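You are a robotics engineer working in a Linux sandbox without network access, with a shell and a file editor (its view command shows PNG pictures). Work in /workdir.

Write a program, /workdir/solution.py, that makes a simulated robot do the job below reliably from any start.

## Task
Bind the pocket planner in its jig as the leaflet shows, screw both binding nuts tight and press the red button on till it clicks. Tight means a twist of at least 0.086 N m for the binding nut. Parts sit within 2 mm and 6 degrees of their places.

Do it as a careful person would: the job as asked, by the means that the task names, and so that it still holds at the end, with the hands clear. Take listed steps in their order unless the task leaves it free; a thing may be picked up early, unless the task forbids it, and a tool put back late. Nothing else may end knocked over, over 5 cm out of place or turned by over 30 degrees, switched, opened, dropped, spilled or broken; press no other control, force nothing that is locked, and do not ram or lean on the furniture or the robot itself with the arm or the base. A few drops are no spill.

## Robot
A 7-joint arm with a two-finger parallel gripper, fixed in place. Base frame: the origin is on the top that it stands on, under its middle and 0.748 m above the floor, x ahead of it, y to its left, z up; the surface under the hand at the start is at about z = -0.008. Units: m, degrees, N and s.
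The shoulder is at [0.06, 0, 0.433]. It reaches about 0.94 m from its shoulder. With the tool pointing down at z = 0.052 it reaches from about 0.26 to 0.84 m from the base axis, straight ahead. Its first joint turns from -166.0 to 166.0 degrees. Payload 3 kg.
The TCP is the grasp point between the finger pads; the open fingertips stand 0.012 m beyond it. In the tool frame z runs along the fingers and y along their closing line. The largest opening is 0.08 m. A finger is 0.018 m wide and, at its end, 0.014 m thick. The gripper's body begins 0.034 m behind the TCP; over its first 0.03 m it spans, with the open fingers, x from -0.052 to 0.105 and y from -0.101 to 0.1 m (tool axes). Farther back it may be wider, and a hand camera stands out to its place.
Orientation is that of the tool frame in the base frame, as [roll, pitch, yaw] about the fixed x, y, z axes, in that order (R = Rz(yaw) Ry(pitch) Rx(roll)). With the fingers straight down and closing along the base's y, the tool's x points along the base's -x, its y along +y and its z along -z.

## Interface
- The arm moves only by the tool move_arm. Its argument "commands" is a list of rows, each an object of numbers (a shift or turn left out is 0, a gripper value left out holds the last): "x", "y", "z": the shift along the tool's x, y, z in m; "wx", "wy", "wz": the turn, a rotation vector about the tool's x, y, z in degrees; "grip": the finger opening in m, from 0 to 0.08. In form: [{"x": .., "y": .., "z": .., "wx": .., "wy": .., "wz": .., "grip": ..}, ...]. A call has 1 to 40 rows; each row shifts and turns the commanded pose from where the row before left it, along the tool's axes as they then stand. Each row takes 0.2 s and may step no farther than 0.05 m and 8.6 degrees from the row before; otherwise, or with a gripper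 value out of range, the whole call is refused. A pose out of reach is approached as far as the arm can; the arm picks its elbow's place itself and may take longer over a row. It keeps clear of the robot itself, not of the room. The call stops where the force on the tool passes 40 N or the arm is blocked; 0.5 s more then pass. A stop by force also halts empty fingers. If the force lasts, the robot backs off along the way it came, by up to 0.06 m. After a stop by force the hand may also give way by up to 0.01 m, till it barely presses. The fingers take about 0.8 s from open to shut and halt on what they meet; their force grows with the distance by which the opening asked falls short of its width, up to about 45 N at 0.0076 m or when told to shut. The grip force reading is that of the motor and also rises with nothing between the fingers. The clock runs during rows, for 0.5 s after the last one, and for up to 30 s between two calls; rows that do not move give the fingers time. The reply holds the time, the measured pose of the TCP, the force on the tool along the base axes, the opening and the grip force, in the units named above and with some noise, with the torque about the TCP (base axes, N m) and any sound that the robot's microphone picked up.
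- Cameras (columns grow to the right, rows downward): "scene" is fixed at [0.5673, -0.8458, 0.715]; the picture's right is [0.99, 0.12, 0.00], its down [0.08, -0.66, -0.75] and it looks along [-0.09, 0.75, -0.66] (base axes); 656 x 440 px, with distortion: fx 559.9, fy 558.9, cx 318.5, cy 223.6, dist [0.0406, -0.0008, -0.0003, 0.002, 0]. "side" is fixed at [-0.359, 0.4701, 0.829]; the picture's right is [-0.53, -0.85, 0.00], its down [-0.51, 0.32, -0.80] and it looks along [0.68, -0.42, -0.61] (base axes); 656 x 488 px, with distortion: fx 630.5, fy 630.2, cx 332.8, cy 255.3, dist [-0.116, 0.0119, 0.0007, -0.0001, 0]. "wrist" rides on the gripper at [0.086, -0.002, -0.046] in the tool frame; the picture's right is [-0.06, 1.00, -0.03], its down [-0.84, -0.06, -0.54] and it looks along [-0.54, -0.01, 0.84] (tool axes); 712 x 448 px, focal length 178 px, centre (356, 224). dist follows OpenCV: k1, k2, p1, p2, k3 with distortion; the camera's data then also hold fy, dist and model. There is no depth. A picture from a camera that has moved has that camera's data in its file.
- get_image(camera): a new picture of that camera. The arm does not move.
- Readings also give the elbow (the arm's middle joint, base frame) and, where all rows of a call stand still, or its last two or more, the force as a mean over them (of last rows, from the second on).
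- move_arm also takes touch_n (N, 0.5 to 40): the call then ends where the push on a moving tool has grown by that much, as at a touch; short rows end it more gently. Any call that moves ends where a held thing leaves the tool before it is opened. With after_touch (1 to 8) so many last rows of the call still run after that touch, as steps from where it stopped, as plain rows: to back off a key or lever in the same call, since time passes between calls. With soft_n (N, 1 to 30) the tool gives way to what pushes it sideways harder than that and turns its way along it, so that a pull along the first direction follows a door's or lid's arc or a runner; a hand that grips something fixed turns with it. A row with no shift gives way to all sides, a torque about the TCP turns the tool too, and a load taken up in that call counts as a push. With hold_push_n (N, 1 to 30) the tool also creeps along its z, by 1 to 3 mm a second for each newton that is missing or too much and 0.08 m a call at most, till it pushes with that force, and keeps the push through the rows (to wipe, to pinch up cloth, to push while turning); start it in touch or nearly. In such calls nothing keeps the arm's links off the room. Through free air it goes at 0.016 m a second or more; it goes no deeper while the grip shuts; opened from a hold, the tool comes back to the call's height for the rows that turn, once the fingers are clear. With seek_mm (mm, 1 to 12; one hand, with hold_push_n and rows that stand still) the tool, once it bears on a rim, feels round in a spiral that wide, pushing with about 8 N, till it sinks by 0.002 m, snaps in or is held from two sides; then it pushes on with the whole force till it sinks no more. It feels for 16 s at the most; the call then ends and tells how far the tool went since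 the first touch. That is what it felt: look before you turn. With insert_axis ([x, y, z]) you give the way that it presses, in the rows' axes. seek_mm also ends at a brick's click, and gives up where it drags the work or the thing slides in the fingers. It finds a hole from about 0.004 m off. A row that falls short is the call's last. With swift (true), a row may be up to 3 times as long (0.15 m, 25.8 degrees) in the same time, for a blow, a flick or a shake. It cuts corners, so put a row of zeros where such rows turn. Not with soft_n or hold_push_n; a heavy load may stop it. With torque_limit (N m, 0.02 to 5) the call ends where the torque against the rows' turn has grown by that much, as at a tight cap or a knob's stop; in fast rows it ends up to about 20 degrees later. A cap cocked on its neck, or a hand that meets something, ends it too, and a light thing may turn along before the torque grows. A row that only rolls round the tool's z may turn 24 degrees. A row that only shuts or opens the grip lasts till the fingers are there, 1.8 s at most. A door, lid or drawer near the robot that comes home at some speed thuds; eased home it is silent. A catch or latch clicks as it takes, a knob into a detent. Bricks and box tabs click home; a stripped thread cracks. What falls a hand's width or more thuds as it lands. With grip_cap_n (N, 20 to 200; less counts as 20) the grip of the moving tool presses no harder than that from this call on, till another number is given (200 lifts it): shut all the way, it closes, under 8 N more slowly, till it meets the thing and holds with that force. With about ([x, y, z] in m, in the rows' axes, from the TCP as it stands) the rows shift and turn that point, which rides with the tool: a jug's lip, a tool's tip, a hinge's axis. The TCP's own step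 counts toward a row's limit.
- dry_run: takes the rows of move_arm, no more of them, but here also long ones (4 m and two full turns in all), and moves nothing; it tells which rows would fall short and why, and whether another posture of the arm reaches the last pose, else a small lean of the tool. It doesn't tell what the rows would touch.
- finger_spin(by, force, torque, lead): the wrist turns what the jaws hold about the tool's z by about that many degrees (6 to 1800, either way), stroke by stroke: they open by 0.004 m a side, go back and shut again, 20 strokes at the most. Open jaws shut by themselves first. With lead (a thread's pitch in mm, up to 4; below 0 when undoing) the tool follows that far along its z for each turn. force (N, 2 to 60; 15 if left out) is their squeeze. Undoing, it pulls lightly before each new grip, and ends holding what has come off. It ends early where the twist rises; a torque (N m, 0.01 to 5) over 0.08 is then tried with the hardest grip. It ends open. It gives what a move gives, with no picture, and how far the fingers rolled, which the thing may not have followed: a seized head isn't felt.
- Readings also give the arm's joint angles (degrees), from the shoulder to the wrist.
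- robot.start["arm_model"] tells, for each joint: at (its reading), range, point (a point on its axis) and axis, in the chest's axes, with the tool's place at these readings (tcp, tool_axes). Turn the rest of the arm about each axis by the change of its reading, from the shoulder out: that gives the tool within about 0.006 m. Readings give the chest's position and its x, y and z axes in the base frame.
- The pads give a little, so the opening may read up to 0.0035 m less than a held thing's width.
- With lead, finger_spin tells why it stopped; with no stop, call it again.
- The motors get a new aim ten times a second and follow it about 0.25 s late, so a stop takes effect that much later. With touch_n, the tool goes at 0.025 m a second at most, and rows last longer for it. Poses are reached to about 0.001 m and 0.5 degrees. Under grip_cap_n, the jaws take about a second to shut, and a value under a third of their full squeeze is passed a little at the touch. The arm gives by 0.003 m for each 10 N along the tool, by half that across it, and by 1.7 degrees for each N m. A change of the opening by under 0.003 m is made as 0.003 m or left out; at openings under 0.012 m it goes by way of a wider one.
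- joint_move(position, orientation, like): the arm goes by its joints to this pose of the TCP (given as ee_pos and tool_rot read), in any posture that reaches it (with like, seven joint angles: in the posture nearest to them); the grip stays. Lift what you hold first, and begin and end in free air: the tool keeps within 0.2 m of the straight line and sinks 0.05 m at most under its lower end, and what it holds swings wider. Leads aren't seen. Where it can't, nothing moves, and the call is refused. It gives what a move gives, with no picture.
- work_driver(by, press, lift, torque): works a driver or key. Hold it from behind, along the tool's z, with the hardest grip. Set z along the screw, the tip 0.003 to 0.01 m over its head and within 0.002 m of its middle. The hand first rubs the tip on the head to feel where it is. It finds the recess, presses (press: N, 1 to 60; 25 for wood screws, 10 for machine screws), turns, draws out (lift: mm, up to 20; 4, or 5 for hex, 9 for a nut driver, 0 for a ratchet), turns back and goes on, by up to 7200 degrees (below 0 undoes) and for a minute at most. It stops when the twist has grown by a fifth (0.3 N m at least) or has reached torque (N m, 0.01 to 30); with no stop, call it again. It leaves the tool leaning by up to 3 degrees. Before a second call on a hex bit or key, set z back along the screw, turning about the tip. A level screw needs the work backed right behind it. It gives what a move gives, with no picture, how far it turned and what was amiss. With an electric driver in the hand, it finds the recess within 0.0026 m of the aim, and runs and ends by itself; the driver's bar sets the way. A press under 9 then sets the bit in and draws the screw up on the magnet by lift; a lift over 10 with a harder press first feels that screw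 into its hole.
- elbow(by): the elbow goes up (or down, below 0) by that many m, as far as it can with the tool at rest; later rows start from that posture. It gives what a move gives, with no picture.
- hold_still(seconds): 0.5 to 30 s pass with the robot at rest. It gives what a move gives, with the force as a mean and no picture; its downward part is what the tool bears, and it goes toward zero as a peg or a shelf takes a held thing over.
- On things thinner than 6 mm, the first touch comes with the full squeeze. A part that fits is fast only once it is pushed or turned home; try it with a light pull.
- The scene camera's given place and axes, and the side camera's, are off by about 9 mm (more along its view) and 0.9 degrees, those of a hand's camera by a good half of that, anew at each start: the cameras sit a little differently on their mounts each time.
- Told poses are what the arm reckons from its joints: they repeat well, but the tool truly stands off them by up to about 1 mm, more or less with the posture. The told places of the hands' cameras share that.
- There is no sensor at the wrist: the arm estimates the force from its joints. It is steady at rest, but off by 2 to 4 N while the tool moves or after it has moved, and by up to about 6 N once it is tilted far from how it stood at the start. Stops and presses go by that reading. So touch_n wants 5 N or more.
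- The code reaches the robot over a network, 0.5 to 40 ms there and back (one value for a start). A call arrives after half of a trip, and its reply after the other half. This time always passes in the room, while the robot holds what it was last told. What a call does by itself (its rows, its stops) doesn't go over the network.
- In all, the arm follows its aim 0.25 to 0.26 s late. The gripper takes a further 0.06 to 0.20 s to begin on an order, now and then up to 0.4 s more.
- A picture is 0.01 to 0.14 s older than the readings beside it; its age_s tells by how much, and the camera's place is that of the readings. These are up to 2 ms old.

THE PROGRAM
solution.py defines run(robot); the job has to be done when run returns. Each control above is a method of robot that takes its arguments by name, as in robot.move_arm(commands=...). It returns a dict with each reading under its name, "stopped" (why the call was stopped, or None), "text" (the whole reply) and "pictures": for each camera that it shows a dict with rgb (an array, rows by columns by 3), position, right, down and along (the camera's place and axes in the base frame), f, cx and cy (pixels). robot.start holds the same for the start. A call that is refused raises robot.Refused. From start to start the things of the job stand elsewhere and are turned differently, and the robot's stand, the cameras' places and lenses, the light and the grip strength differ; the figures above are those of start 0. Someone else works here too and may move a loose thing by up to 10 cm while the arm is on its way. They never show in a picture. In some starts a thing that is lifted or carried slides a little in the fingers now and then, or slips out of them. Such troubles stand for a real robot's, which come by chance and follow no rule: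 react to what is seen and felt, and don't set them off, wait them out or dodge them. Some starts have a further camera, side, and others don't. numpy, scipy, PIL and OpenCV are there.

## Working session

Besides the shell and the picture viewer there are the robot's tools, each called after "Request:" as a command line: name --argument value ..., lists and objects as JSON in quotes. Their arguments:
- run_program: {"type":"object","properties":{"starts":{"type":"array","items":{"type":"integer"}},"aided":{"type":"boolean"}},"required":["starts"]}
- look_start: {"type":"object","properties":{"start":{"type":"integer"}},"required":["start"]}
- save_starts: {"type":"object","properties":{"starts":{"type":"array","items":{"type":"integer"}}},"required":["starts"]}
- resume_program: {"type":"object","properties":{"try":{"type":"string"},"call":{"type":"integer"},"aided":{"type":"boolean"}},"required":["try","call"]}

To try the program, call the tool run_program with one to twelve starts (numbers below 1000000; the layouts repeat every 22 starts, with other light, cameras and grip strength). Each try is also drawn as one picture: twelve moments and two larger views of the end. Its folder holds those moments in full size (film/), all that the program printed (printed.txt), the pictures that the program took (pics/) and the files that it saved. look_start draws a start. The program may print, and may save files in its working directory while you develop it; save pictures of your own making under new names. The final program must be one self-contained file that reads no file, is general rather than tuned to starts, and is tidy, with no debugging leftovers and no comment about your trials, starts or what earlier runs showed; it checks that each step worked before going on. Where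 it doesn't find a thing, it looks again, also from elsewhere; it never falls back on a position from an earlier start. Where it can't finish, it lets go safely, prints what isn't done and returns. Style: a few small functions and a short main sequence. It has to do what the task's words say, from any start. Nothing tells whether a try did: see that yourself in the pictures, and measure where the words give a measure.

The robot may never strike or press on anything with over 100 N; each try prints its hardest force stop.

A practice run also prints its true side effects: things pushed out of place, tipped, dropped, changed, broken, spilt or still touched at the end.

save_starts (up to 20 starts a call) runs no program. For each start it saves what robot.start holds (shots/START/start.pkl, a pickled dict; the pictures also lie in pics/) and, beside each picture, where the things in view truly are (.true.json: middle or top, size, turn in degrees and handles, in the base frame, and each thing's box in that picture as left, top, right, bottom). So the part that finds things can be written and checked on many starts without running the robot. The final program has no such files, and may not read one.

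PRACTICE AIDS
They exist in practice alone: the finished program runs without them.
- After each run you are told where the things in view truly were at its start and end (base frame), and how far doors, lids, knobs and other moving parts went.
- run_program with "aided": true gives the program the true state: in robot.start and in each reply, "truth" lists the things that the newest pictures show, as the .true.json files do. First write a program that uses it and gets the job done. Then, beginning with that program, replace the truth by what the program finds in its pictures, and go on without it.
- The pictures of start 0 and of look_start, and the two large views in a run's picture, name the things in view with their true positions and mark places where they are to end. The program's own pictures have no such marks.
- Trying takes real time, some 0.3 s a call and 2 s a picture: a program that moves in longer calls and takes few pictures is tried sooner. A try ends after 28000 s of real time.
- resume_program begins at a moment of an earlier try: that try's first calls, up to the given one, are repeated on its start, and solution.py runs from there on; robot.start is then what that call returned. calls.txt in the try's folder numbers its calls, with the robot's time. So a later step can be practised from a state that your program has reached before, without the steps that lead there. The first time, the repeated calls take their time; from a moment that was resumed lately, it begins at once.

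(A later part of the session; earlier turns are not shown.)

```bash
cd /workdir && cat src/40_arm.py src/50_place.py
```

```text
# ---------------------------------------------------------------- moving

SHOULDER = np.array([0.06, 0, 0.433])
DOWN = turn(x=180)
FINGERTIP = 0.012
PALM = np.array(list(product((-0.025, 0.02), (-0.1, 0, 0.1), (-0.034, -0.064))))
BODY = np.vstack([PALM, list(product((-0.052, 0.105), (-0.025, 0.025), (-0.034, -0.064)))])


def hand_at(position, yaw, lean=0.0):
    """The tool pointing down with its camera toward `yaw`; a positive lean raises the camera."""
    return shift(*position) @ turn(z=yaw) @ DOWN @ turn(y=lean)


def azimuth(pose):
    return bearing(place(pose) - SHOULDER)


def distance(pose):
    return apart(pose, shift(*SHOULDER))


def polar(angle, radius, z):
    return np.array([SHOULDER[0] + radius * np.cos(np.radians(angle)), radius * np.sin(np.radians(angle)), z])


def within(pose, near, far):
    """The pose moved toward or away from the robot until its distance is in this range."""
    spot = polar(azimuth(pose), np.clip(distance(pose), near, far), pose[2, 3])
    return shift(*spot - place(pose)) @ pose


def handy(hand):
    """Whether the arm is neither overstretched at this pose, nor so folded up that its wrist flips over."""
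    x, y, z = apply(inv(hand), SHOULDER)
    out, down = np.hypot(x, y) - 0.088, -z - 0.207
    return 0.238 < np.hypot(out, down) < 0.718 and out > 0.76 * down


def strain(hand):
    """By how many centimetres the wrist is nearer to the robot or farther from it than is comfortable."""
    return max(round(100 * abs(distance(hand @ shift(z=-0.2)) - 0.52)) - 22, 0)


def fingers(opening):
    """The corners of both fingers in the tool's frame."""
    section = [(0, FINGERTIP), (0.014, FINGERTIP), (0, -0.04), (0.028, -0.04)]
    return np.array([[(x, side * (opening / 2 + y), z) for x in (-0.009, 0.009) for y, z in section]
                     for side in (1, -1)])


class Arm:
    """The robot's controls, worked by poses in the base frame."""

    def __init__(self, robot):
        self.robot, self.reply, self.calibration = robot, robot.start, Calibration()
        self.aim = self.pose

    @property
    def pose(self):
        angles = Rotation.from_euler("xyz", self.reply["tool_rot"], degrees=True)
        return shift(*self.reply["ee_pos"]) @ turn(*angles.as_rotvec(degrees=True))

    def path(self, goals, step=0.04, twist=8):
        """Poses along straight lines through the goals, turning the way that the wrist has room."""
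        path, wrist = [self.aim], self.reply["joint angles"][6]
        for goal in goals:
            start = path[-1]
            spin = (heading(goal) - heading(start) + 180) % 360 - 180
            wrist += azimuth(goal) - azimuth(start)
            if not -225 < wrist - spin < 135:
                spin += 360 * np.sign(wrist - spin)
            wrist -= spin
            way, rest = place(goal) - place(start), rotvec(inv(turn(z=spin) @ start) @ goal)
            count = int(max(norm(way) / step, (abs(spin) + norm(rest)) / twist) + 0.999)
            path += [shift(*t * way) @ spun(start, t * spin) @ turn(*t * rest) for t in np.arange(1, count + 1) / count]
        return path

    def rows(self, goals, step, twist):
        path = self.path(goals, step, twist)
        steps = [inv(a) @ b for a, b in zip(path, path[1:])]
        return [dict(zip(("x", "y", "z", "wx", "wy", "wz"), map(float, [*place(s), *rotvec(s)]))) for s in steps]

    def send(self, rows, **options):
        self.reply = self.robot.move_arm(commands=rows, **options)
        if self.reply["stopped"]:
            self.aim = self.pose
            if "left the tool" in self.reply["stopped"]:
                raise Trouble("it slipped out of the fingers")
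        return not self.reply["stopped"]

    def try_move(self, *goals, step=0.04, rest=0, **options):
        """Go through the goals; false if something stopped the tool on its way."""
        rows = self.rows(goals, step, 8) + [{"x": 0}] * rest
        if not all(self.send(rows[first:first + 40], **options) for first in range(0, len(rows), 40)):
            return False
        self.aim = goals[-1]
        return True

    def move(self, *goals, **options):
        """Go through the goals in free air and come to rest."""
        arrived = self.try_move(*goals, rest=2, **options)
        miss = inv(self.aim) @ self.pose
        if not arrived or norm(place(miss)) > 0.006 or norm(rotvec(miss)) > 4:
            self.aim = self.pose
            raise Trouble(self.reply["stopped"] or "the arm fell short")

    def pose_joints(self, goal, posture):
        """Go to the goal by the joints; false if there is no way."""
        angles = Rotation.from_matrix(goal[:3, :3]).as_euler("xyz", degrees=True).tolist()
        try:
            self.reply = self.robot.joint_move(position=place(goal).tolist(), orientation=angles, like=posture.tolist())
        except self.robot.Refused:
            say('Refused swing', self.reply["joint angles"])
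            return False
        self.aim = self.pose if self.reply["stopped"] else goal
        if self.reply["stopped"]:
            raise Trouble(self.reply["stopped"])
        return True

    def swing(self, goal):
        """Go to the goal with the elbow up and the hand turned as far as the wrist allows, by stages if need be."""
        wrist = (azimuth(goal) - heading(goal) + 405) % 360 - 225
        posture = np.array([azimuth(goal), 20, 0, 130, 0, 40, np.clip(wrist, -195, 105)])
        for _ in range(3):
            if self.pose_joints(spun(goal, wrist - posture[6]), posture):
                return
            self.pose_joints(self.aim, np.r_[azimuth(self.aim), posture[1:]] / 2 + np.array(self.reply["joint angles"]) / 2)
            say('staged', self.reply["joint angles"])
        self.move(goal)

    def feel(self, goal, force=5):
        """Creep toward the goal; false if the tool met something first."""
        return self.try_move(goal, step=0.0012, rest=1, touch_n=force)

    def reaches(self, *goals):
        return "fall short" not in self.robot.dry_run(commands=self.rows(goals, 0.2, 30))["text"]

    def settle(self, goal):
        """Come down onto the goal from just above it until friction in the joints leaves little error."""
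        lead = np.zeros(3)
        for _ in range(5):
            aim = shift(*lead[:2]) @ spun(goal, lead[2])
            self.move(raised(aim, 0.008), aim)
            error = np.r_[(place(self.pose) - place(goal))[:2], rotvec(self.pose @ inv(goal))[2]]
            say('      settle', error * [1e3, 1e3, 1])
            if norm(error[:2]) < 0.00035 and abs(error[2]) < 0.3:
                return
            lead -= 0.6 * error

    def stir(self, centre, radius=0.0024):
        """Circle round `centre` in a shrinking spiral."""
        radii = np.linspace(radius, radius / 4, 18)
        self.try_move(centre, *[shift(r * np.cos(k), r * np.sin(k)) @ centre for k, r in enumerate(radii)], centre)

    def grip(self, opening, force=20):
        self.send([{"grip": float(np.clip(opening, 0, 0.08))}], grip_cap_n=force)
        return self.reply["opening"]

    def holds(self):
        """Whether the fingers squeeze something, once everything has come to rest."""
        self.reply = self.robot.hold_still(seconds=1.5)
        return self.reply["opening"] > 0.004 and self.reply["gripper_force"] > 8

    def look(self):
        """A picture from the hand camera."""
        blocks = [apply(self.pose, block) for block in (*fingers(self.reply["opening"]), PALM[::2])]
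        return View(self.robot.get_image(camera="wrist")["pictures"]["wrist"], self.calibration, blocks)


# ---------------------------------------------------------------- the workplace

OVERVIEW_HEIGHT, SWING_HEIGHT, WALL_TOP = 0.42, 0.18, 0.038


def backed(hand, rise):
    """The hand drawn up, and outward too if it is by the robot's stand."""
    return raised(within(hand, min(distance(hand) + 0.8 * rise, 0.35), 1), rise)


def aloft(pose):
    """The nearest place at which the hand can turn freely."""
    return raised(within(pose, 0.38, 1), max(SWING_HEIGHT - pose[2, 3], 0))


class Workplace:
    """Where the jig, the leaflet and the loose sheets are, and safe ways between them."""

    def __init__(self, arm):
        self.arm, self.jig, self.leaflet = arm, None, None
        self.tints, self.loose = dict(TINTS), []
        self.seat, self.stack = np.eye(4), 0

    @property
    def mm(self):
        return self.arm.calibration.mm

    @property
    def desk(self):
        return self.jig[2, 3] - 28 * self.mm

    def stack_pose(self, height, spot=(0, 0)):
        return self.jig @ self.seat @ shift(*np.r_[spot, height] * self.mm)

    def height_of(self, pose):
        return (pose[2, 3] - self.jig[2, 3]) / self.mm

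    def from_above(self, target, back, swing=0.0):
        """A picture from high up, `back` metres nearer to the robot than the target."""
        angle, radius = azimuth(target) + swing, max(distance(target), 0.47) - back
        self.visit(hand_at(polar(angle, radius, OVERVIEW_HEIGHT), angle + 180, 10))
        return self.arm.look()

    def overview(self, swing=0.0):
        return [self.from_above(self.jig, back, swing) for back in (0, 0.12, 0.2)]

    def find_work(self):
        """The middle of the sheets that the cameras show at the start."""
        views = [View(picture, Calibration()) for picture in self.arm.robot.start["pictures"].values()]
        sheets = [found for found, _ in see_sheets(views, shift(0.35, 0, 0.01), 0.7) if found.body > 0.85]
        say('work', len(sheets))
        return shift(*np.median([place(found.pose) for found in sheets], 0)) if sheets else self.arm.pose

    def find_jig(self, work):
        for back, swing in (0.1, 0), (0.2, 0), (0.1, 12), (0.1, -12):
            view = self.from_above(work, back, swing)
            guesses = search(view, JIG, level_at(work, 0.02), 0.4, 8)
            found = max((fit([view], JIG, guess, rise=0.03, reach=3) for guess in guesses), key=quality, default=None)
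            if found and found.body > 0.8 and found.detail > 0.5:
                return found.pose
        raise Trouble("the jig is not to be seen")

    def see_jig(self, view, rise=0.0):
        """Bring the jig's pose up to date from a view; false if the view doesn't show it."""
        def fitted(guess):
            clear = view.hidden.copy()
            if self.stack:
                view.paint(view.hidden, apply(guess, prism_corners(slab(29, 59, 0, self.stack)) * self.mm), 3)
            found, view.hidden = fit([view], JIG, guess, rise=rise, reach=8), clear
            return found

        found = fitted(self.jig)
        if found.body < 0.85:
            guesses = search(view, JIG, self.jig, 0.13, 6)
            found = max([found, *map(fitted, guesses)], key=quality)
        say('    jig', err(found.pose, self.jig)[[0, 1, 2, 5]], found.body, found.detail)
        if found.body < 0.65:
            return False
        self.jig = max(both_ways([found.pose]), key=lambda pose: pose[:3, 0] @ self.jig[:3, 0])
        return True

    def touch(self, spot, yaw, rubs=0):
        """Press lightly on a spot with the shut fingers, rubbing it if asked; gives its height."""
        arm, below = self.arm, hand_at(spot - [0, 0, 0.02], yaw)
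        arm.grip(0)
        arm.move(raised(below, 0.09), raised(below, 0.06))
        arm.feel(below)
        for _ in range(rubs):
            arm.stir(raised(below, arm.pose[2, 3] - below[2, 3] - 0.001), 0.006)
            arm.try_move(raised(arm.aim, 0.004))
            arm.feel(below)
        height = arm.pose[2, 3] - FINGERTIP
        arm.move(raised(arm.aim, 0.06))
        return height

    def calibrate(self):
        """Measure the camera's mount and the parts' scale on the jig; false if the views disagree."""
        arm, yaw = self.arm, azimuth(self.jig) + 180
        self.visit(hand_at(place(self.jig) + [0, 0, 0.22], yaw, 20))
        views = [arm.look()]
        if not self.see_jig(views[0], rise=0.03):
            return False
        eye = place(views[0].pose)
        scale = (eye[2] - self.touch(place(self.jig), yaw)) / (eye[2] - self.jig[2, 3])
        arm.grip(0.08)
        self.jig[:3, 3] = eye + (place(self.jig) - eye) * scale
        arm.calibration.mm *= scale
        for height, spin in (0.13, 0), (0.06, 0), (0.1, -60), (0.1, 40), (0.1, 130):
            arm.move(hand_at(place(self.jig) + [0, 0, height], yaw + spin))
            views.append(arm.look())
            for reach in 16, 5:
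                self.jig = levelled(fit(views, JIG, self.jig, rise=0, tilt=0.1, reach=reach, calibrate=True).pose)
        checks = [fit([view], JIG, self.jig, rise=0, reach=3) for view in views]
        say('cal', self.mm * 1e3, place(self.jig) * 1e3, place(arm.calibration.mount) * 1e3, rotvec(arm.calibration.mount), np.array([(c.body, apart(c.pose, self.jig) * 1e3) for c in checks]).T.ravel())
        return all(check.body > 0.65 and apart(check.pose, self.jig) < 0.0015 for check in checks)

    def survey(self):
        """Find the jig and the leaflet; gives the order of the dividers that the leaflet shows."""
        work = self.find_work()
        for _ in range(4):
            self.arm.calibration = Calibration()
            self.jig = work = self.find_jig(work)
            if self.calibrate():
                break
        else:
            raise Trouble("the jig could not be measured")
        views = []
        for swing in 0, 10, -10, 5:
            views += self.overview(swing)
            points = np.vstack([stereo_points(*pair) for pair in zip(views[-3:], views[-2:])])
            points = points[(points[:, 2] > self.desk + 0.05) & (norm(points - place(self.jig), axis=1) < 0.5)]
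            self.leaflet = leaning_plane(points, self.desk) if len(points) else None
            say('leaflet', len(points), self.leaflet is not None and (heading(self.leaflet), 90 - slant(self.leaflet), apply(inv(levelled(self.leaflet)), place(self.jig))))
            order = self.leaflet is not None and read_dividers(views, self.leaflet)
            if order and self.take_stock(views):
                self.jig = max(both_ways([self.jig]), key=lambda pose: pose[:3, 0] @ self.leaflet[:3, 0])
                return order
        raise Trouble("the leaflet and the sheets could not be made out")

    def sheets_in(self, views):
        seen = see_sheets(views, level_at(self.jig, self.desk + 0.016), 0.5)
        return [(found, tint) for found, tint in seen if (inv(self.leaflet) @ found.pose)[2, 3] > 0]

    def take_stock(self, views):
        """Tell the twelve sheets apart and learn how their colours look here; false if some are missing."""
        seen = self.sheets_in(views)
        colours = ["cover"] * 2 + ["page"] * 5 + DIVIDERS
        if len(seen) < len(colours):
            return False
        costs = np.array([[norm(tint - TINTS[colour]) ** 2 - quality(found) - found.body for found, tint in seen]
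                          for colour in colours])
        chosen = [(colour, *seen[index]) for colour, index in zip(colours, linear_sum_assignment(costs)[1])]
        say('stock', len(seen), [(c, int(f.body * 100), int(f.detail * 100), round(float(norm(t - TINTS[c])), 2)) for c, f, t in chosen], [(int(f.body * 100), int(f.detail * 100)) for f, t in seen if not any(f is c[1] for c in chosen)])
        if any(found.detail < 0.35 for _, found, _ in chosen[2:]):
            return False
        self.loose = sorted(((colour, found.pose) for colour, found, _ in chosen),
                            key=lambda entry: apart(entry[1], self.jig) + (distance(entry[1]) < 0.3))
        self.tints = {colour: np.mean([tint for c, _, tint in chosen if c == colour], 0) for colour in TINTS}
        return True

    def colours_of(self, tint):
        """The colours that a tint may stand for."""
        gaps = {colour: norm(known - tint) for colour, known in self.tints.items()}
        return [colour for colour in gaps if gaps[colour] <= 1.2 * min(gaps.values())]

    def clear(self, hand):
        """Whether the hand's body keeps off the leaflet."""
        corners = apply(inv(self.leaflet) @ hand, BODY)
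        return not ((corners[:, 2] < 0.008) & (abs(corners[:, 0]) < 0.27)).any()

    def route(self, start, goal):
        """The way to carry a part: up, across at the least safe height, and down."""
        ends = [raised(pose, 0.012 * (pose[2, 3] < self.desk + 0.08)) for pose in (start, goal)]
        for height in self.desk + np.array([0.095, 0.13, 0.17, 0.22]):
            way = [backed(pose, max(height - pose[2, 3], 0)) for pose in ends]
            way[1:1] = [within(pose, 0.37, 0.72) for pose in way]
            if all(self.clear(pose) for pose in self.arm.path(way) if pose[2, 3] > height - 0.001):
                break
        return [ends[0], *way, ends[1], goal]

    def carry(self, goal):
        self.arm.move(*self.route(self.arm.aim, goal))

    def approach(self, goal):
        return [aloft(self.arm.aim), aloft(goal), backed(goal, max(0.1 - goal[2, 3], 0)), goal]

    def headroom(self, hand):
        return apply(hand, BODY)[:, 2].min() - self.desk

    def can_pick(self, hand):
        return self.headroom(hand) > 0.024 and self.clear(hand) and handy(hand) and self.arm.reaches(*self.approach(hand))

    def can_carry(self, hand, goal):
        return self.clear(goal) and handy(goal) and self.arm.reaches(*self.approach(hand), *self.route(hand, goal))

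    def visit(self, goal):
        """Take the empty hand to the goal, over everything on the desk."""
        start, (up, over, *down) = self.arm.aim, self.approach(goal)
        nearby = start[2, 3] > 0.075 and apart(start, goal) < 0.1 and norm(rotvec(inv(start) @ goal)) < 30
        if not nearby or abs(self.arm.reply["joint angles"][4]) > 60:
            self.arm.try_move(backed(start, max(0.1 - start[2, 3], 0)), up, rest=1)
            self.arm.swing(over)
        self.arm.move(*down, step=0.04 if goal[2, 3] > 0.1 else 0.02)

    def view_of(self, target, yaw=None, height=0.1):
        """A picture from close above the target, with the camera toward `yaw` or else toward the robot."""
        lean = np.interp(distance(target), (0.25, 0.35, 0.7, 0.8), (25, 12, 12, -10)) if yaw is None else 12
        hand = hand_at(place(target), azimuth(target) + 180 if yaw is None else yaw) @ shift(-0.045)
        hand = raised(within(hand, 0.32 if yaw is None else 0.38, 0.72), height) @ turn(y=lean)
        while not self.clear(hand):
            hand = shift(*0.01 * self.leaflet[:3, 2]) @ hand
        self.visit(hand)
        return self.arm.look()
```

```bash
cd /workdir && cat src/60_sheets.py src/90_main.py; cat e7.py; cat logwrap.py; cat build.sh
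```

```text
# ---------------------------------------------------------------- stacking the sheets

Grasp = namedtuple("Grasp", "side offset lean roll")
MARGIN, BITE = 0.008, 0.0035


def grasps(stances, rolls):
    """Ways to pinch a sheet across its width, the plainest first. A stance is an offset and a lean toward one end."""
    found = {Grasp(side, end * offset, -end * lean * side // 90, sign * roll)
             for side, (offset, lean), roll, end, sign in product((-90, 90), stances, rolls, (1, -1), (1, -1))}
    return sorted(found, key=lambda g: (g.side / 180 + abs(np.array(g[1:])) @ [0.09, 0.14, 0.5], g))


NEAT_STANCES = [(0, 0), (12, 0), (23, 0), (23, 10), (23, 20)]
NEAT_GRASPS = grasps(NEAT_STANCES, (0, 4, 8, 12))
ROUGH_GRASPS = grasps(NEAT_STANCES + [(42, 0), (42, 10), (42, 20), (42, 35)], (0, 4, 8, 13))
DITHER = np.array([(0, 0), (0, 0), (1, 0), (-0.5, 0.9), (-0.5, -0.9), (0, 0), (-1, 0), (0.5, 0.9), (0.5, -0.9),
                   (1.5, 0.9), (-1.5, 0.9), (0, -1.7), (0, 1.7), (1.5, -0.9), (-1.5, -0.9)]) * 0.0007


class Handler:
    """What the handling of all parts has in common."""

    def __init__(self, work):
        self.work, self.arm, self.origin, self.blocked = work, work.arm, None, []

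    def pinch(self, part, hand, width):
        """Go down to the pose by feel and shut the fingers on a part of this width; false if they are blocked."""
        self.arm.move(hand @ shift(z=-0.012), step=0.01)
        self.arm.feel(hand)
        if self.arm.pose[2, 3] - hand[2, 3] > 0.0028:
            say('    blocked', (self.arm.pose[2, 3] - hand[2, 3]) * 1e3)
            self.blocked.append(hand)
            self.arm.try_move(hand @ shift(z=-0.03))
            return False
        self.origin = self.arm.aim
        if abs(self.arm.grip(0) / self.work.mm / width - 1) > 0.2:
            self.blocked.append(hand)
            self.arm.grip(width * self.work.mm)
            raise Trouble(f"the fingers missed the {part.name}")
        self.blocked.clear()
        return True

    def put_down(self, hand):
        if apart(self.arm.aim, hand) > 0.003:
            self.work.carry(raised(hand, 0.012))
        self.arm.feel(hand)
        self.release()

    def release(self):
        self.arm.grip(self.arm.reply["opening"] + MARGIN)
        self.arm.try_move(raised(self.arm.aim, 0.045), step=0.02)

    def let_go(self):
        """Lay what is still held back where it came from, or else on what is below it."""
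        for back in True, False:
            with suppress(Trouble):
                if self.arm.holds():
                    self.put_down(self.origin if back and self.origin is not None else raised(self.arm.aim, -0.2))
        self.arm.grip(max(self.arm.reply["opening"], 0.025))

    def persist(self, part, attempt, done):
        """Repeat an attempt until it is found done; a lost part is sought first where the hand last had it."""
        for _ in range(6):
            try:
                say('==', part.name)
                self.origin = None
                attempt()
            except Trouble as trouble:
                say('TROUBLE', trouble)
                print(f"{part.name}: {trouble}")
                self.let_go()
            last = level_at(self.arm.pose, self.work.desk + 0.03)
            if done():
                return
            if self.origin is not None:
                self.work.loose.insert(0, (part.colour, last))
        raise Trouble(f"the {part.name} is not in its place")


class Stacker(Handler):
    """Fetches the sheets and lays them in the jig."""

    def __init__(self, work):
        super().__init__(work)
        self.spare, self.tops, self.opening = [], {0: np.inf}, 56 * work.mm + MARGIN

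    def recognise(self, view, sheet, expected):
        """The pose of a sheet of this kind near where it is expected, be it level or leaning on something."""
        work, fits = self.work, []
        others = [pose for colour, pose in work.loose if pose is not expected and colour != "cover" and self.on_riser(pose)]
        planes = [levelled(expected)] + [level_at(expected, work.desk + z) for z in np.arange(5) * 0.015]
        planes += [level_at(expected, work.desk + 0.04) @ turn(z=heading(work.jig) + yaw) @ turn(y=42) @ shift(z=z)
                   for z, yaw in product((0, 0.02, -0.02, 0.04, -0.04), range(0, 360, 45))]
        for number, plane in enumerate(planes):
            guesses = search(view, PAGE, plane, 0.12, 5 if number < 6 else 1) + [expected] * (number == 0)
            for guess, tilt in product(both_ways(guesses), ((0, 0), (16, 0), (-16, 0), (0, 16), (0, -16))):
                found = fit([view], sheet.model, guess @ turn(*tilt), tilt=15, reach=8)
                if (found.body > 0.7 and found.detail > 0.45 and all(apart(found.pose, o) > 0.01 for o in others)
                        and sheet.colour in work.colours_of(sheet_tint(view, found.pose)[0])):
                    fits.append((quality(found) - 4 * apart(found.pose, expected), found.pose))
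            if any(score > 1.55 - 0.04 * min(number, 6) for score, _ in fits):
                break
        say('    recognise', number, sorted({(int(s * 20) * 5, int(apart(p, expected) * 200) * 5, int(slant(p) / 5) * 5) for s, p in fits})[::-1][:3])
        return max(fits, key=lambda entry: entry[0])[1] if fits else None

    def find(self, sheet):
        """Look for a sheet where its kind was last seen, and over the whole desk if it isn't there."""
        work = self.work
        self.arm.grip(0.08)
        for swing in 0, 10, None:
            for expected in [pose for colour, pose in work.loose if colour == sheet.colour]:
                for yaw in None, azimuth(expected) + 60:
                    pose = self.recognise(work.view_of(expected, yaw), sheet, expected)
                    if pose is not None:
                        taken = min(work.loose, key=lambda entry: (entry[0] != sheet.colour, apart(entry[1], pose)))
                        work.loose = [entry for entry in work.loose if entry is not taken]
                        return pose
            if swing is not None:
                seen = work.sheets_in(work.overview(swing))
                work.loose = [(colour, found.pose) for found, tint in seen for colour in work.colours_of(tint)]
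        raise Trouble(f"the {sheet.name} is not to be seen")

    def hand_for(self, sheet, pose, grasp):
        """The tool's pose for a grasp, with the shallower finger reaching BITE below the sheet's face."""
        mm = self.work.mm
        hand = (pose @ shift(0, grasp.offset * mm, sheet.model[0].top * mm) @ turn(z=grasp.side) @ DOWN
                @ turn(y=grasp.lean) @ turn(x=grasp.roll) @ shift(z=-FINGERTIP))
        return raised(hand, abs(pose[:3, 2] @ hand[:3, :2]) @ [0.006, -28 * mm] - BITE)

    def bumps(self, hand, obstacles):
        tips = apply(hand, fingers(self.opening).reshape(-1, 3))
        return any(inside(prism, apply(inv(pose), tips) / self.work.mm) for pose, prism in obstacles)

    def bites(self, sheet, pose, grasp, hand):
        """Whether what the sheet lies on lets the fingers down far enough."""
        floor = apply(pose, prism_corners(sheet.model[0]) * self.work.mm)[:, 2].min() - 0.008 * self.on_riser(pose)
        bite = BITE + apply(hand, fingers(self.opening))[..., 2].min() - floor
        corners = np.vstack([prism_corners(prism) for prism in sheet.model]) * self.work.mm
        return bite > (0.0022 if grasp.roll else 0.0012) and apply(inv(hand) @ pose, corners)[:, 2].min() > -0.036

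    def on_riser(self, pose):
        return slant(pose) < 2 and abs(pose[2, 3] - self.work.desk - 0.017) < 0.004

    def plan(self, sheet, pose, choices, goals):
        """The first grasp with which the arm can take the sheet to one of the goals, roomy ones first."""
        work = self.work
        fixed = [(work.jig @ shift(z=-BITE), prism) for prism in JIG + [slab(27, 49, 0, work.stack)]]
        loose = [(other, PAGE[0]) for _, other in work.loose if self.on_riser(other)]
        hands = [(grasp, self.hand_for(sheet, pose, grasp)) for grasp in choices]
        hands = [(grasp, hand) for grasp, hand in hands if self.bites(sheet, pose, grasp, hand)
                 and not self.bumps(hand, fixed) and all(apart(hand, other) > 0.03 for other in self.blocked)]
        for grasp, hand in sorted(hands, key=lambda way: (self.bumps(way[1], loose), work.headroom(way[1]) < WALL_TOP)):
            for goal in goals if goals and work.can_pick(hand) else ():
                if work.headroom(goal @ inv(pose) @ hand) > 0.024 and work.can_carry(hand, goal @ inv(pose) @ hand):
                    say('  plan', grasp, 'r', distance(pose), 'tilt', np.degrees(pose[2, :2]), 'z', (pose[2, 3] - self.work.desk) / self.work.mm)
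                    return grasp, goal
        return None

    def pick(self, sheet, pose, grasp):
        """Pinch the sheet after a last look at it; gives its pose in the tool's frame, or None if blocked."""
        hand = self.hand_for(sheet, pose, grasp)
        self.work.visit(hand @ shift(*place(inv(hand) @ backed(hand, 0.045)) * [1, 0, 1]))
        self.arm.grip(self.opening)
        found = fit([self.arm.look()], sheet.model, pose, rise=0.002, tilt=2)
        say('    hover', err(found.pose, pose), found.body, found.detail)
        if found.body < 0.6:
            self.blocked.append(hand)
        elif self.pinch(sheet, self.hand_for(sheet, found.pose, grasp), 58):
            return inv(self.arm.pose) @ found.pose
        return None

    def ways_out(self, sheet, pose):
        """Pulls that may free a sheet: off what it leans on, to where it can be pinched, or toward more room."""
        work, leaning = self.work, slant(pose) > 13
        things = [work.jig @ shift(x, y) for x, y in product((-0.04, 0.04), (-0.13, -0.05, 0.05))]
        things += [other for _, other in work.loose]

        def merit(way):
            spot = shift(*0.03 * way) @ pose
            room = min(distance(spot) - 0.24, 0.8 - distance(spot), (inv(work.leaflet) @ spot)[2, 3],
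                       *(apart(spot, thing) for thing in things))
            return room - 0.012 * abs(way @ pose[:3, 0]) + 0.1 * leaning * way @ pose[:3, 2]

        ways = sorted((turn(z=heading(pose) + angle)[:3, 0] for angle in range(0, 360, 90)), key=merit, reverse=True)
        for length, way in product(() if leaning else (0.008, 0.03, 0.06), ways[:3]):
            if self.plan(sheet, shift(*length * way) @ pose, ROUGH_GRASPS, both_ways(self.spare) + [work.stack_pose(0)]):
                yield (min(length, 0.032) + 0.003) * way
        yield from [0.033 * way for way in ways[:3]] * 4

    def drag(self, sheet, pose, pull):
        """Draw a sheet that can't be pinched along with the shut fingertips."""
        work, arm, steep = self.work, self.arm, slant(pose) > 28
        spots = apply(pose, at_height(list(product((0, -20, 20), (0, -20, 20, -40, 40))), sheet.model[0].top) * work.mm)
        spots = [spot for spot in spots if all(apart(shift(*spot), work.stack_pose(0, post)) > 0.021 for post in POSTS)]
        spots.sort(key=lambda spot: norm(spot - place(pose)) - 3 * spot[2] * steep)
        for spot in spots:
            hands = [hand_at(spot, heading(pose) + yaw, lean) @ shift(0.009 * np.sign(lean), 0, -FINGERTIP)
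                     for lean, yaw in product((0, -10, 15, -20, 30), range(-90, 270, 30))]
            for hand in sorted(hands, key=strain):
                if work.can_pick(raised(hand, -0.006)) and work.can_pick(shift(*pull) @ raised(hand, -0.006)):
                    say('  drag', apply(inv(pose), spot) * 1e3, pull @ pose[:3, :2] * 1e3, 180 - slant(hand), heading(hand) - heading(pose), 'tilt', np.degrees(pose[2, :2]), 'z', (pose[2, 3] - self.work.desk) / self.work.mm)
                    work.visit(backed(hand, 0.04))
                    arm.grip(0)
                    arm.move(raised(hand, 0.008 + 0.02 * steep), step=0.01)
                    arm.feel(raised(hand, -0.04), 10 if steep else 5)
                    arm.try_move(shift(*pull) @ arm.aim, step=0.002, hold_push_n=4)
                    arm.aim = arm.pose
                    arm.try_move(raised(arm.aim, 0.015), backed(arm.aim, 0.05))
                    return self.blocked.clear()
        raise Trouble(f"the {sheet.name} is out of reach")

    def see_held(self, view, sheet, held):
        """Measure anew how the sheet sits in the fingers, and blot it out of the view."""
        hand = self.arm.pose
        found = fit([view], sheet.model, hand @ held, tilt=5)
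        for slide, dip in product((0, 0.008, -0.008), (0, 12, -12, 24, -24)) if found.body < 0.8 else ():
            other = fit([view], sheet.model, hand @ shift(slide) @ turn(y=dip) @ held, tilt=15, reach=12)
            if other.body > max(found.body + 0.1, 0.75) and abs(other.pose[:3, 0] @ hand[:3, 1]) > 0.96:
                found = other
        say('    held', err(inv(hand) @ found.pose, held), found.body, found.detail)
        if found.body < 0.4:
            raise Trouble(f"the {sheet.name} is not seen in the fingers")
        for prism in slab(28, 59, 0, sheet.model[0].top), *sheet.model:
            view.paint(view.hidden, apply(found.pose, prism_corners(prism) * self.work.mm), 5)
        return inv(hand) @ found.pose

    def fetch(self, sheet):
        """Get the sheet into a neat grasp; if it lies awkwardly, by way of a free riser or after dragging it."""
        work, dragged = self.work, []
        neat_grasps = [grasp for grasp in NEAT_GRASPS if abs(grasp.roll) < 5 or work.stack < 10]
        for _ in range(12):
            pose = self.find(sheet)
            neat = self.plan(sheet, pose, neat_grasps, [work.stack_pose(work.stack)])
            plan = neat or self.plan(sheet, pose, ROUGH_GRASPS, both_ways(self.spare))
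            if not plan:
                tries = sum(apart(pose, earlier) < 0.004 for earlier in dragged)
                self.drag(sheet, pose, next(islice(self.ways_out(sheet, pose), tries, None)))
                dragged.append(pose)
            elif (held := self.pick(sheet, pose, plan[0])) is not None:
                if neat:
                    free = self.spare + [levelled(pose)] * int(self.on_riser(pose))
                    self.spare = sorted(free, key=lambda riser: abs(distance(riser) - 0.5))[:3]
                    return held
                self.arm.move(raised(self.arm.aim, 0.012), backed(self.arm.aim, 0.035))
                self.put_down(plan[1] @ inv(self.see_held(self.arm.look(), sheet, held)))
                pose = plan[1]
            work.loose.insert(0, (sheet.colour, pose))
        raise Trouble(f"the {sheet.name} can't be taken")

    def line_up(self, sheet, held, height, dither):
        """Hold the sheet level and exactly over its place; gives how it sits in the fingers."""
        for _ in range(4):
            self.arm.settle(shift(*dither) @ self.work.stack_pose(height) @ inv(held))
            held = self.look_down(sheet, held)
            miss = inv(shift(*dither) @ self.work.stack_pose(height)) @ self.arm.pose @ held
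            say('    lined', err(miss, np.eye(4)))
            if norm(place(miss)[:2]) < 0.0005 and norm(rotvec(miss)) < 1:
                break
        return held

    def look_down(self, sheet, held):
        """Measure the held sheet and the jig, going higher if the jig isn't where it was."""
        for rise in 0.05, 0.12, None:
            view = self.arm.look()
            held = self.see_held(view, sheet, held)
            if self.work.see_jig(view):
                return held
            if rise:
                self.work.carry(hand_at(place(self.arm.aim) + [0, 0, rise], heading(self.arm.aim), 150 * rise))
        raise Trouble("the jig is not to be seen")

    def lower(self, held):
        """Lower the sheet to the stack, easing it past the guides and the posts' shoulders; false if it is blocked."""
        work, arm = self.work, self.arm
        tips = apply(arm.pose, fingers(arm.reply["opening"])[:, ::4].reshape(-1, 3))[:, 2].min()
        bottom = min((arm.pose @ held)[2, 3], tips if work.stack else tips + 0.007)
        goal = raised(arm.aim, work.stack_pose(work.stack + 0.3)[2, 3] - bottom)
        for _ in range(5):
            arm.feel(goal)
            left, height = arm.pose[2, 3] - goal[2, 3], work.height_of(arm.pose @ held)
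            say('    lower left', left * 1e3, 'height', height)
            if left < (0.0023 if work.stack else 0.0008) and height < POST_SHOULDER - 1.1:
                return True
            if height > POST_TOP - 4:
                return False
            arm.stir(raised(goal, max(left - 0.001, 0)))
        return left < 0.0023

    def lay(self, sheet, held):
        """Carry the sheet to the jig and lower it between the guides or onto the posts."""
        entry = POST_TOP if self.work.stack else GUIDE_TOP
        self.work.carry(self.work.stack_pose(60) @ inv(held))
        held = self.look_down(sheet, held)
        self.work.carry(self.work.stack_pose(60) @ inv(held))
        for dither in DITHER:
            held = self.line_up(sheet, held, entry + 4, dither)
            above = self.arm.aim
            if self.lower(held):
                held = self.see_held(self.arm.look(), sheet, held)
                miss = inv(self.work.stack_pose(self.work.stack)) @ self.arm.pose @ held
                say('    down', err(miss, np.eye(4)))
                if slant(miss) < (3 if self.work.stack else 1.7):
                    return self.release()
            self.arm.move(raised(self.arm.aim, above[2, 3] - self.arm.aim[2, 3]), step=0.005)
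        raise Trouble(f"the {sheet.name} does not go into its place")

    def check(self, sheet):
        """Whether the sheet lies flat in its place; notes where the posts stand in the jig."""
        work, top = self.work, self.work.stack + sheet.model[0].top
        view = work.view_of(work.jig, heading(work.jig) - 90)
        work.see_jig(view)
        found = fit([view], sheet.model, work.stack_pose(work.stack), tilt=5, reach=4)
        miss = inv(work.stack_pose(work.stack)) @ found.pose
        standing = fit([view], posts(top), work.stack_pose(0), rise=0, reach=2)
        say('    check', err(miss, np.eye(4)), found.body, found.detail, np.sort([norm(t - sheet_tint(view, found.pose)[0]) for t in work.tints.values()])[:2], 'posts', err(standing.pose, work.jig)[[0, 1, 5]], standing.body, standing.detail)
        tint = self.tops[top] = sheet_tint(view, found.pose)[0]
        say('    change', norm(tint - self.tops[work.stack]))
        if found.body < 0.78 or norm(place(miss)[:2]) > 0.004 or abs(heading(miss)) > 3:
            return False
        if sheet.colour not in work.colours_of(tint) or norm(tint - self.tops[work.stack]) < 0.25:
            return False
        if top < 24 and standing.detail > 0.45 and apart(standing.pose, work.jig) < 0.0013:
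            change, trust = inv(work.stack_pose(0)) @ standing.pose, 0.4 if work.stack else 1
            work.seat = work.seat @ shift(*trust * place(change)) @ turn(z=trust * heading(change))
        if miss[2, 3] < 0.002 and slant(miss) < 2:
            return True
        spot = work.stack_pose(top) @ shift(-0.012)
        felt = work.touch(place(spot), heading(self.arm.aim), 1) - spot[2, 3]
        say('    tamp', felt * 1e3)
        return felt < 0.0015

    def add(self, sheet):
        self.persist(sheet, lambda: self.lay(sheet, self.fetch(sheet)), lambda: self.check(sheet))
        self.work.stack += sheet.model[0].top


def run(robot):
    work = Workplace(Arm(robot))
    order = work.survey()
    stacker = Stacker(work)
    sheets = [Part("back cover", "cover", BACK)]
    for colour in order:
        sheets += [Part("page block", "page", PAGE), Part(f"{colour} divider", colour, DIVIDER)]
    for sheet in sheets + [Part("front cover", "cover", FRONT)]:
        stacker.add(sheet)
    say('STATE', repr([a.tolist() for a in (work.jig, work.leaflet, work.seat, work.arm.calibration.mount)] + [float(work.mm), work.stack]))


def run(robot):
    work = Workplace(Arm(robot))
    order = work.survey()
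    say('CAL', repr([a.tolist() for a in (work.jig, work.leaflet, work.seat, work.arm.calibration.mount)] + [float(work.mm), work.stack]))
    spot = work.jig @ shift(0, -0.16, -0.02)
    work.view_of(spot, None, 0.13)
    rng = np.random.default_rng(0)
    for t in [t for t in _LOG[-1][2]['truth'] if t['name'] in ('binding nut', 'cover button')]:
        g = shift(*np.array(t['centre'][:2]) + rng.normal(0, .002, 2), work.desk + 0.005)
        work.view_of(g, None, 0.08)
        work.arm.move(raised(work.arm.aim @ shift(0, 0.06), 0.01)); work.arm.look()
    stacker = Stacker(work)
    sheets = [Part("back cover", "cover", BACK)]
    for colour in order:
        sheets += [Part("page block", "page", PAGE), Part(f"{colour} divider", colour, DIVIDER)]
    for sheet in sheets + [Part("front cover", "cover", FRONT)]:
        stacker.add(sheet)
    say('STATE', repr([a.tolist() for a in (work.jig, work.leaflet, work.seat, work.arm.calibration.mount)] + [float(work.mm), work.stack]))




# ---- development logging (not part of the final program)
import pickle as _pk, traceback as _tb
np.set_printoptions(suppress=True, linewidth=200, precision=2)
_LOG, _TXT = [], []
def say(*a):
    _TXT.append('[%d] ' % len(_LOG) + ' '.join('%.4g' % x if isinstance(x, float) else str(x) for x in a))
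class _Spy:
    def __init__(s, r):
        s.r, s.start, s.Refused = r, r.start, r.Refused
        _LOG.append(('start', {}, r.start))
    def __getattr__(s, n):
        def f(**k):
            o = getattr(s.r, n)(**k); _LOG.append((n, k, o))
            if o.get('stopped'): say('   STOP', n, o['stopped'][:150], o.get('ft_force'))
            if o.get('heard'): say('   SOUND', o['heard'])
            return o
        return f
def truth_now(name, near=(0, 0, 0)):
    for n, k, o in reversed(_LOG):
        c = [t for t in o.get('truth') or [] if t['name'] == name]
        if c: return min(c, key=lambda t: norm(np.array(t['centre']) - near))
_run = run
def run(robot):
    _LOG.clear(); _TXT.clear()
    try: _run(_Spy(robot))
    except Exception: say(_tb.format_exc()); print(_tb.format_exc()[-300:])
    open('log.txt', 'w').write('\n'.join(_TXT) + '\n'); _pk.dump(_LOG, open('log.pkl', 'wb'))
def err(a, b):
    d = inv(b) @ a; return np.r_[place(d) * 1e3, rotvec(d)]
cat src/*.py logwrap.py > solution.py && python -c "import solution"
```

```bash
cd /workdir; cat tmp/ft.py; cat mkres.py; cat dv.py
```

```text
from dv import *
np.set_printoptions(precision=1)
D=pickle.load(open('tmp/D.pkl','rb'))
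def see_fittings(views, model, mid, planes, radius):
    fits=[];mm=views[0].calibration.mm
    for view,plane in product(views,planes):
        for shape,attitudes in ((rod((0,0),8.2,0,3),(0,180)),(slab(8.2,4.2,0,3),(90,-90))):
            for guess,att in product(search(view,[shape],plane,radius,5),attitudes):
                f=fit(views,model,guess@turn(x=att)@shift(z=-mid*mm),reach=4)
                fits.append((f,att))
    return fits
if __name__=='__main__':
  for s,d in sorted(D.items()):
    if len(d['fit'])<7: continue
    w=dwork(d);V=[mkview(l,w.arm.calibration) for l in d['fit']]
    T=[t for t in d['fit'][0][1]['truth'] if t['name'] in('binding nut','cover button')]
    c=shift(*np.mean([t['centre'] for t in T],0));views=[V[2],V[4]];t0=time.time()
    F=see_fittings(views,NUT,7,[level_at(c,w.desk+z) for z in(.007,.015)],.13)
    who=lambda f:min(range(3),key=lambda k:norm(place(f.pose@shift(z=.005))[:2]-T[k]['centre'][:2])) if min(norm(place(f.pose@shift(z=.005))[:2]-t['centre'][:2]) for t in T)<.008 else 3
    line=''
    for k in range(4):
        G=[(f,a) for f,a in F if who(f)==k]
        if not G: line+=' | none';continue
        f,a=max(G,key=lambda e:e[0].whole)
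        line+=' | '+'/'.join(str(int(100*max([f.whole for f,b in G if abs(b)==x] or [0]))) for x in(0,180,90))
        if k<2: line+=' %s'%(1e3*(place(f.pose@shift(z=5.45*w.mm))-T[k]['centre']))
    print(s,'b%d'%(1e3*apart(views[0].pose,views[1].pose)),line,'%.0fs'%(time.time()-t0))
"""python3 mkres.py RUN exp.py : build solution.py that restores the STATE of RUN"""
import sys,glob
st=[l for l in open(f'runs/{sys.argv[1]}/log.txt') if 'STATE' in l][0].split('STATE ')[1]
src=''.join(open(f).read() for f in sorted(glob.glob('src/[0-8]*.py')))
src+=f'''
def restore(robot):
    work = Workplace(Arm(robot)); stacker = Stacker(work)
    st = {st}
    work.jig, work.leaflet, work.seat, work.arm.calibration.mount = map(np.array, st[:4])
    work.arm.calibration.mm, work.stack = st[4:6]
    return work, stacker
'''
open('solution.py','w').write(src+open(sys.argv[2]).read()+open('logwrap.py').read())
"""offline helpers: loads src/*.py into this namespace"""
import glob,pickle,time,sys,json,os
for _f in sorted(glob.glob('/workdir/src/[0-8]*.py')): exec(compile(open(_f).read(),_f,'exec'))
say=print
np.set_printoptions(suppress=True,linewidth=200,precision=3)
def toolT(r):
    T=shift(*r['ee_pos']);T[:3,:3]=Rotation.from_euler('xyz',r['tool_rot'],degrees=True).as_matrix();return T
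def hblocks(T,w):
    B=[[(x,s*(w/2+y),z) for x in(-.0095,.0095) for y,z in((0,.012),(.014,.012),(0,-.04),(.028,-.04))] for s in(1,-1)]
    B.append(list(product((-.03,.02),(-.1,.1),(-.033,-.04))))
    return [apply(T,b) for b in B]
def mkview(l,cal): return View(l[1]['pictures']['wrist'],cal,hblocks(toolT(l[0]),l[0]['opening']))
def overlay(v,items,k=2,box=None):
    im=cv2.resize(v.rgb[...,::-1],None,fx=k,fy=k,interpolation=cv2.INTER_CUBIC);U=[]
    for model,pose in items:
        P,Dn,db,nu=model_edges(v,model,pose)
        if not len(P): continue
        _,off,_=find_edges(v,P,Dn,1.5)
        for u,o,d in zip(v.pixels(P),off,db):
            U.append(u);cv2.circle(im,tuple(np.round(((u+.5)*k-.5)*16).astype(int)),12,(0,255,0) if abs(o)<.9+d else (255,0,255),-1,cv2.LINE_AA,4)
    if box:
        c=(np.min(U,0)+np.max(U,0))/2*k if U else np.array(im.shape[1::-1])/2
        im=cv2.getRectSubPix(im,box,tuple(np.round(c)+.5))
    return im
def sheet(ims,cols,out='tmp/a.png'):
    h=max(i.shape[0] for i in ims);w=max(i.shape[1] for i in ims)
    ims=[np.pad(i,((0,h-i.shape[0]),(0,w-i.shape[1]),(0,0))) for i in ims];ims+=[ims[0]*0]*(-len(ims)%cols)
    cv2.imwrite(out,np.vstack([np.hstack(ims[i:i+cols]) for i in range(0,len(ims),cols)]))
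def load(run):
    return pickle.load(open(sorted(glob.glob(f'/workdir/runs/{run}*'))[0]+'/log.pkl','rb'))
def lastpose(L,i):
    while 'ee_pos' not in L[i][2] or L[i][0]=='dry_run': i-=1
    return L[i][2]
def lview(L,i,cal):
    while L[i][0]!='get_image': i-=1
    v=mkview((lastpose(L,i),L[i][2]),cal);v.tool=toolT(lastpose(L,i));return v
def err(a,b):
    d=inv(b)@a; return np.r_[place(d)*1e3,rotvec(d)].round(2)
def state(run):
    st=eval([l for l in open(sorted(glob.glob(f'/workdir/runs/{run}*'))[0]+'/log.txt') if 'STATE' in l][0].split('STATE ')[1])
    c=Calibration();c.mount=np.array(st[3]);c.mm=st[4];return c,np.array(st[0])
def crop(v,p,k=5,w=56):
    u=v.pixels(np.array(p));im=cv2.resize(v.rgb[...,::-1],None,fx=k,fy=k,interpolation=cv2.INTER_CUBIC)
    return cv2.getRectSubPix(im,(w*k,w*k),tuple(np.round(u*k)+.5))
def calwork(run):
    st=eval([l for l in open(f'/workdir/runs/{run}/log.txt') if '] CAL' in l][0].split('CAL ')[1])
    class A: calibration=Calibration()
    w=Workplace(A);w.jig,w.leaflet,w.seat,A.calibration.mount=map(np.array,st[:4]);A.calibration.mm=st[4];return w
def logidx(run,key): return [int(l[1:l.index(']')]) for l in open(f'/workdir/runs/{run}/log.txt') if l[0]=='[' and key in l]
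def dwork(d):
    class A: calibration=Calibration()
    A.calibration.mm,A.calibration.mount=d['mm'],d['mount'];w=Workplace(A);w.jig=d['jig'];return w
def leaf(w,views):
    points = np.vstack([stereo_points(*pair) for pair in zip(views, views[1:])])
    points = points[(points[:, 2] > w.desk + 0.05) & (norm(points - place(w.jig), axis=1) < 0.5)]
    w.leaflet=leaning_plane(points, w.desk);return w.leaflet
```

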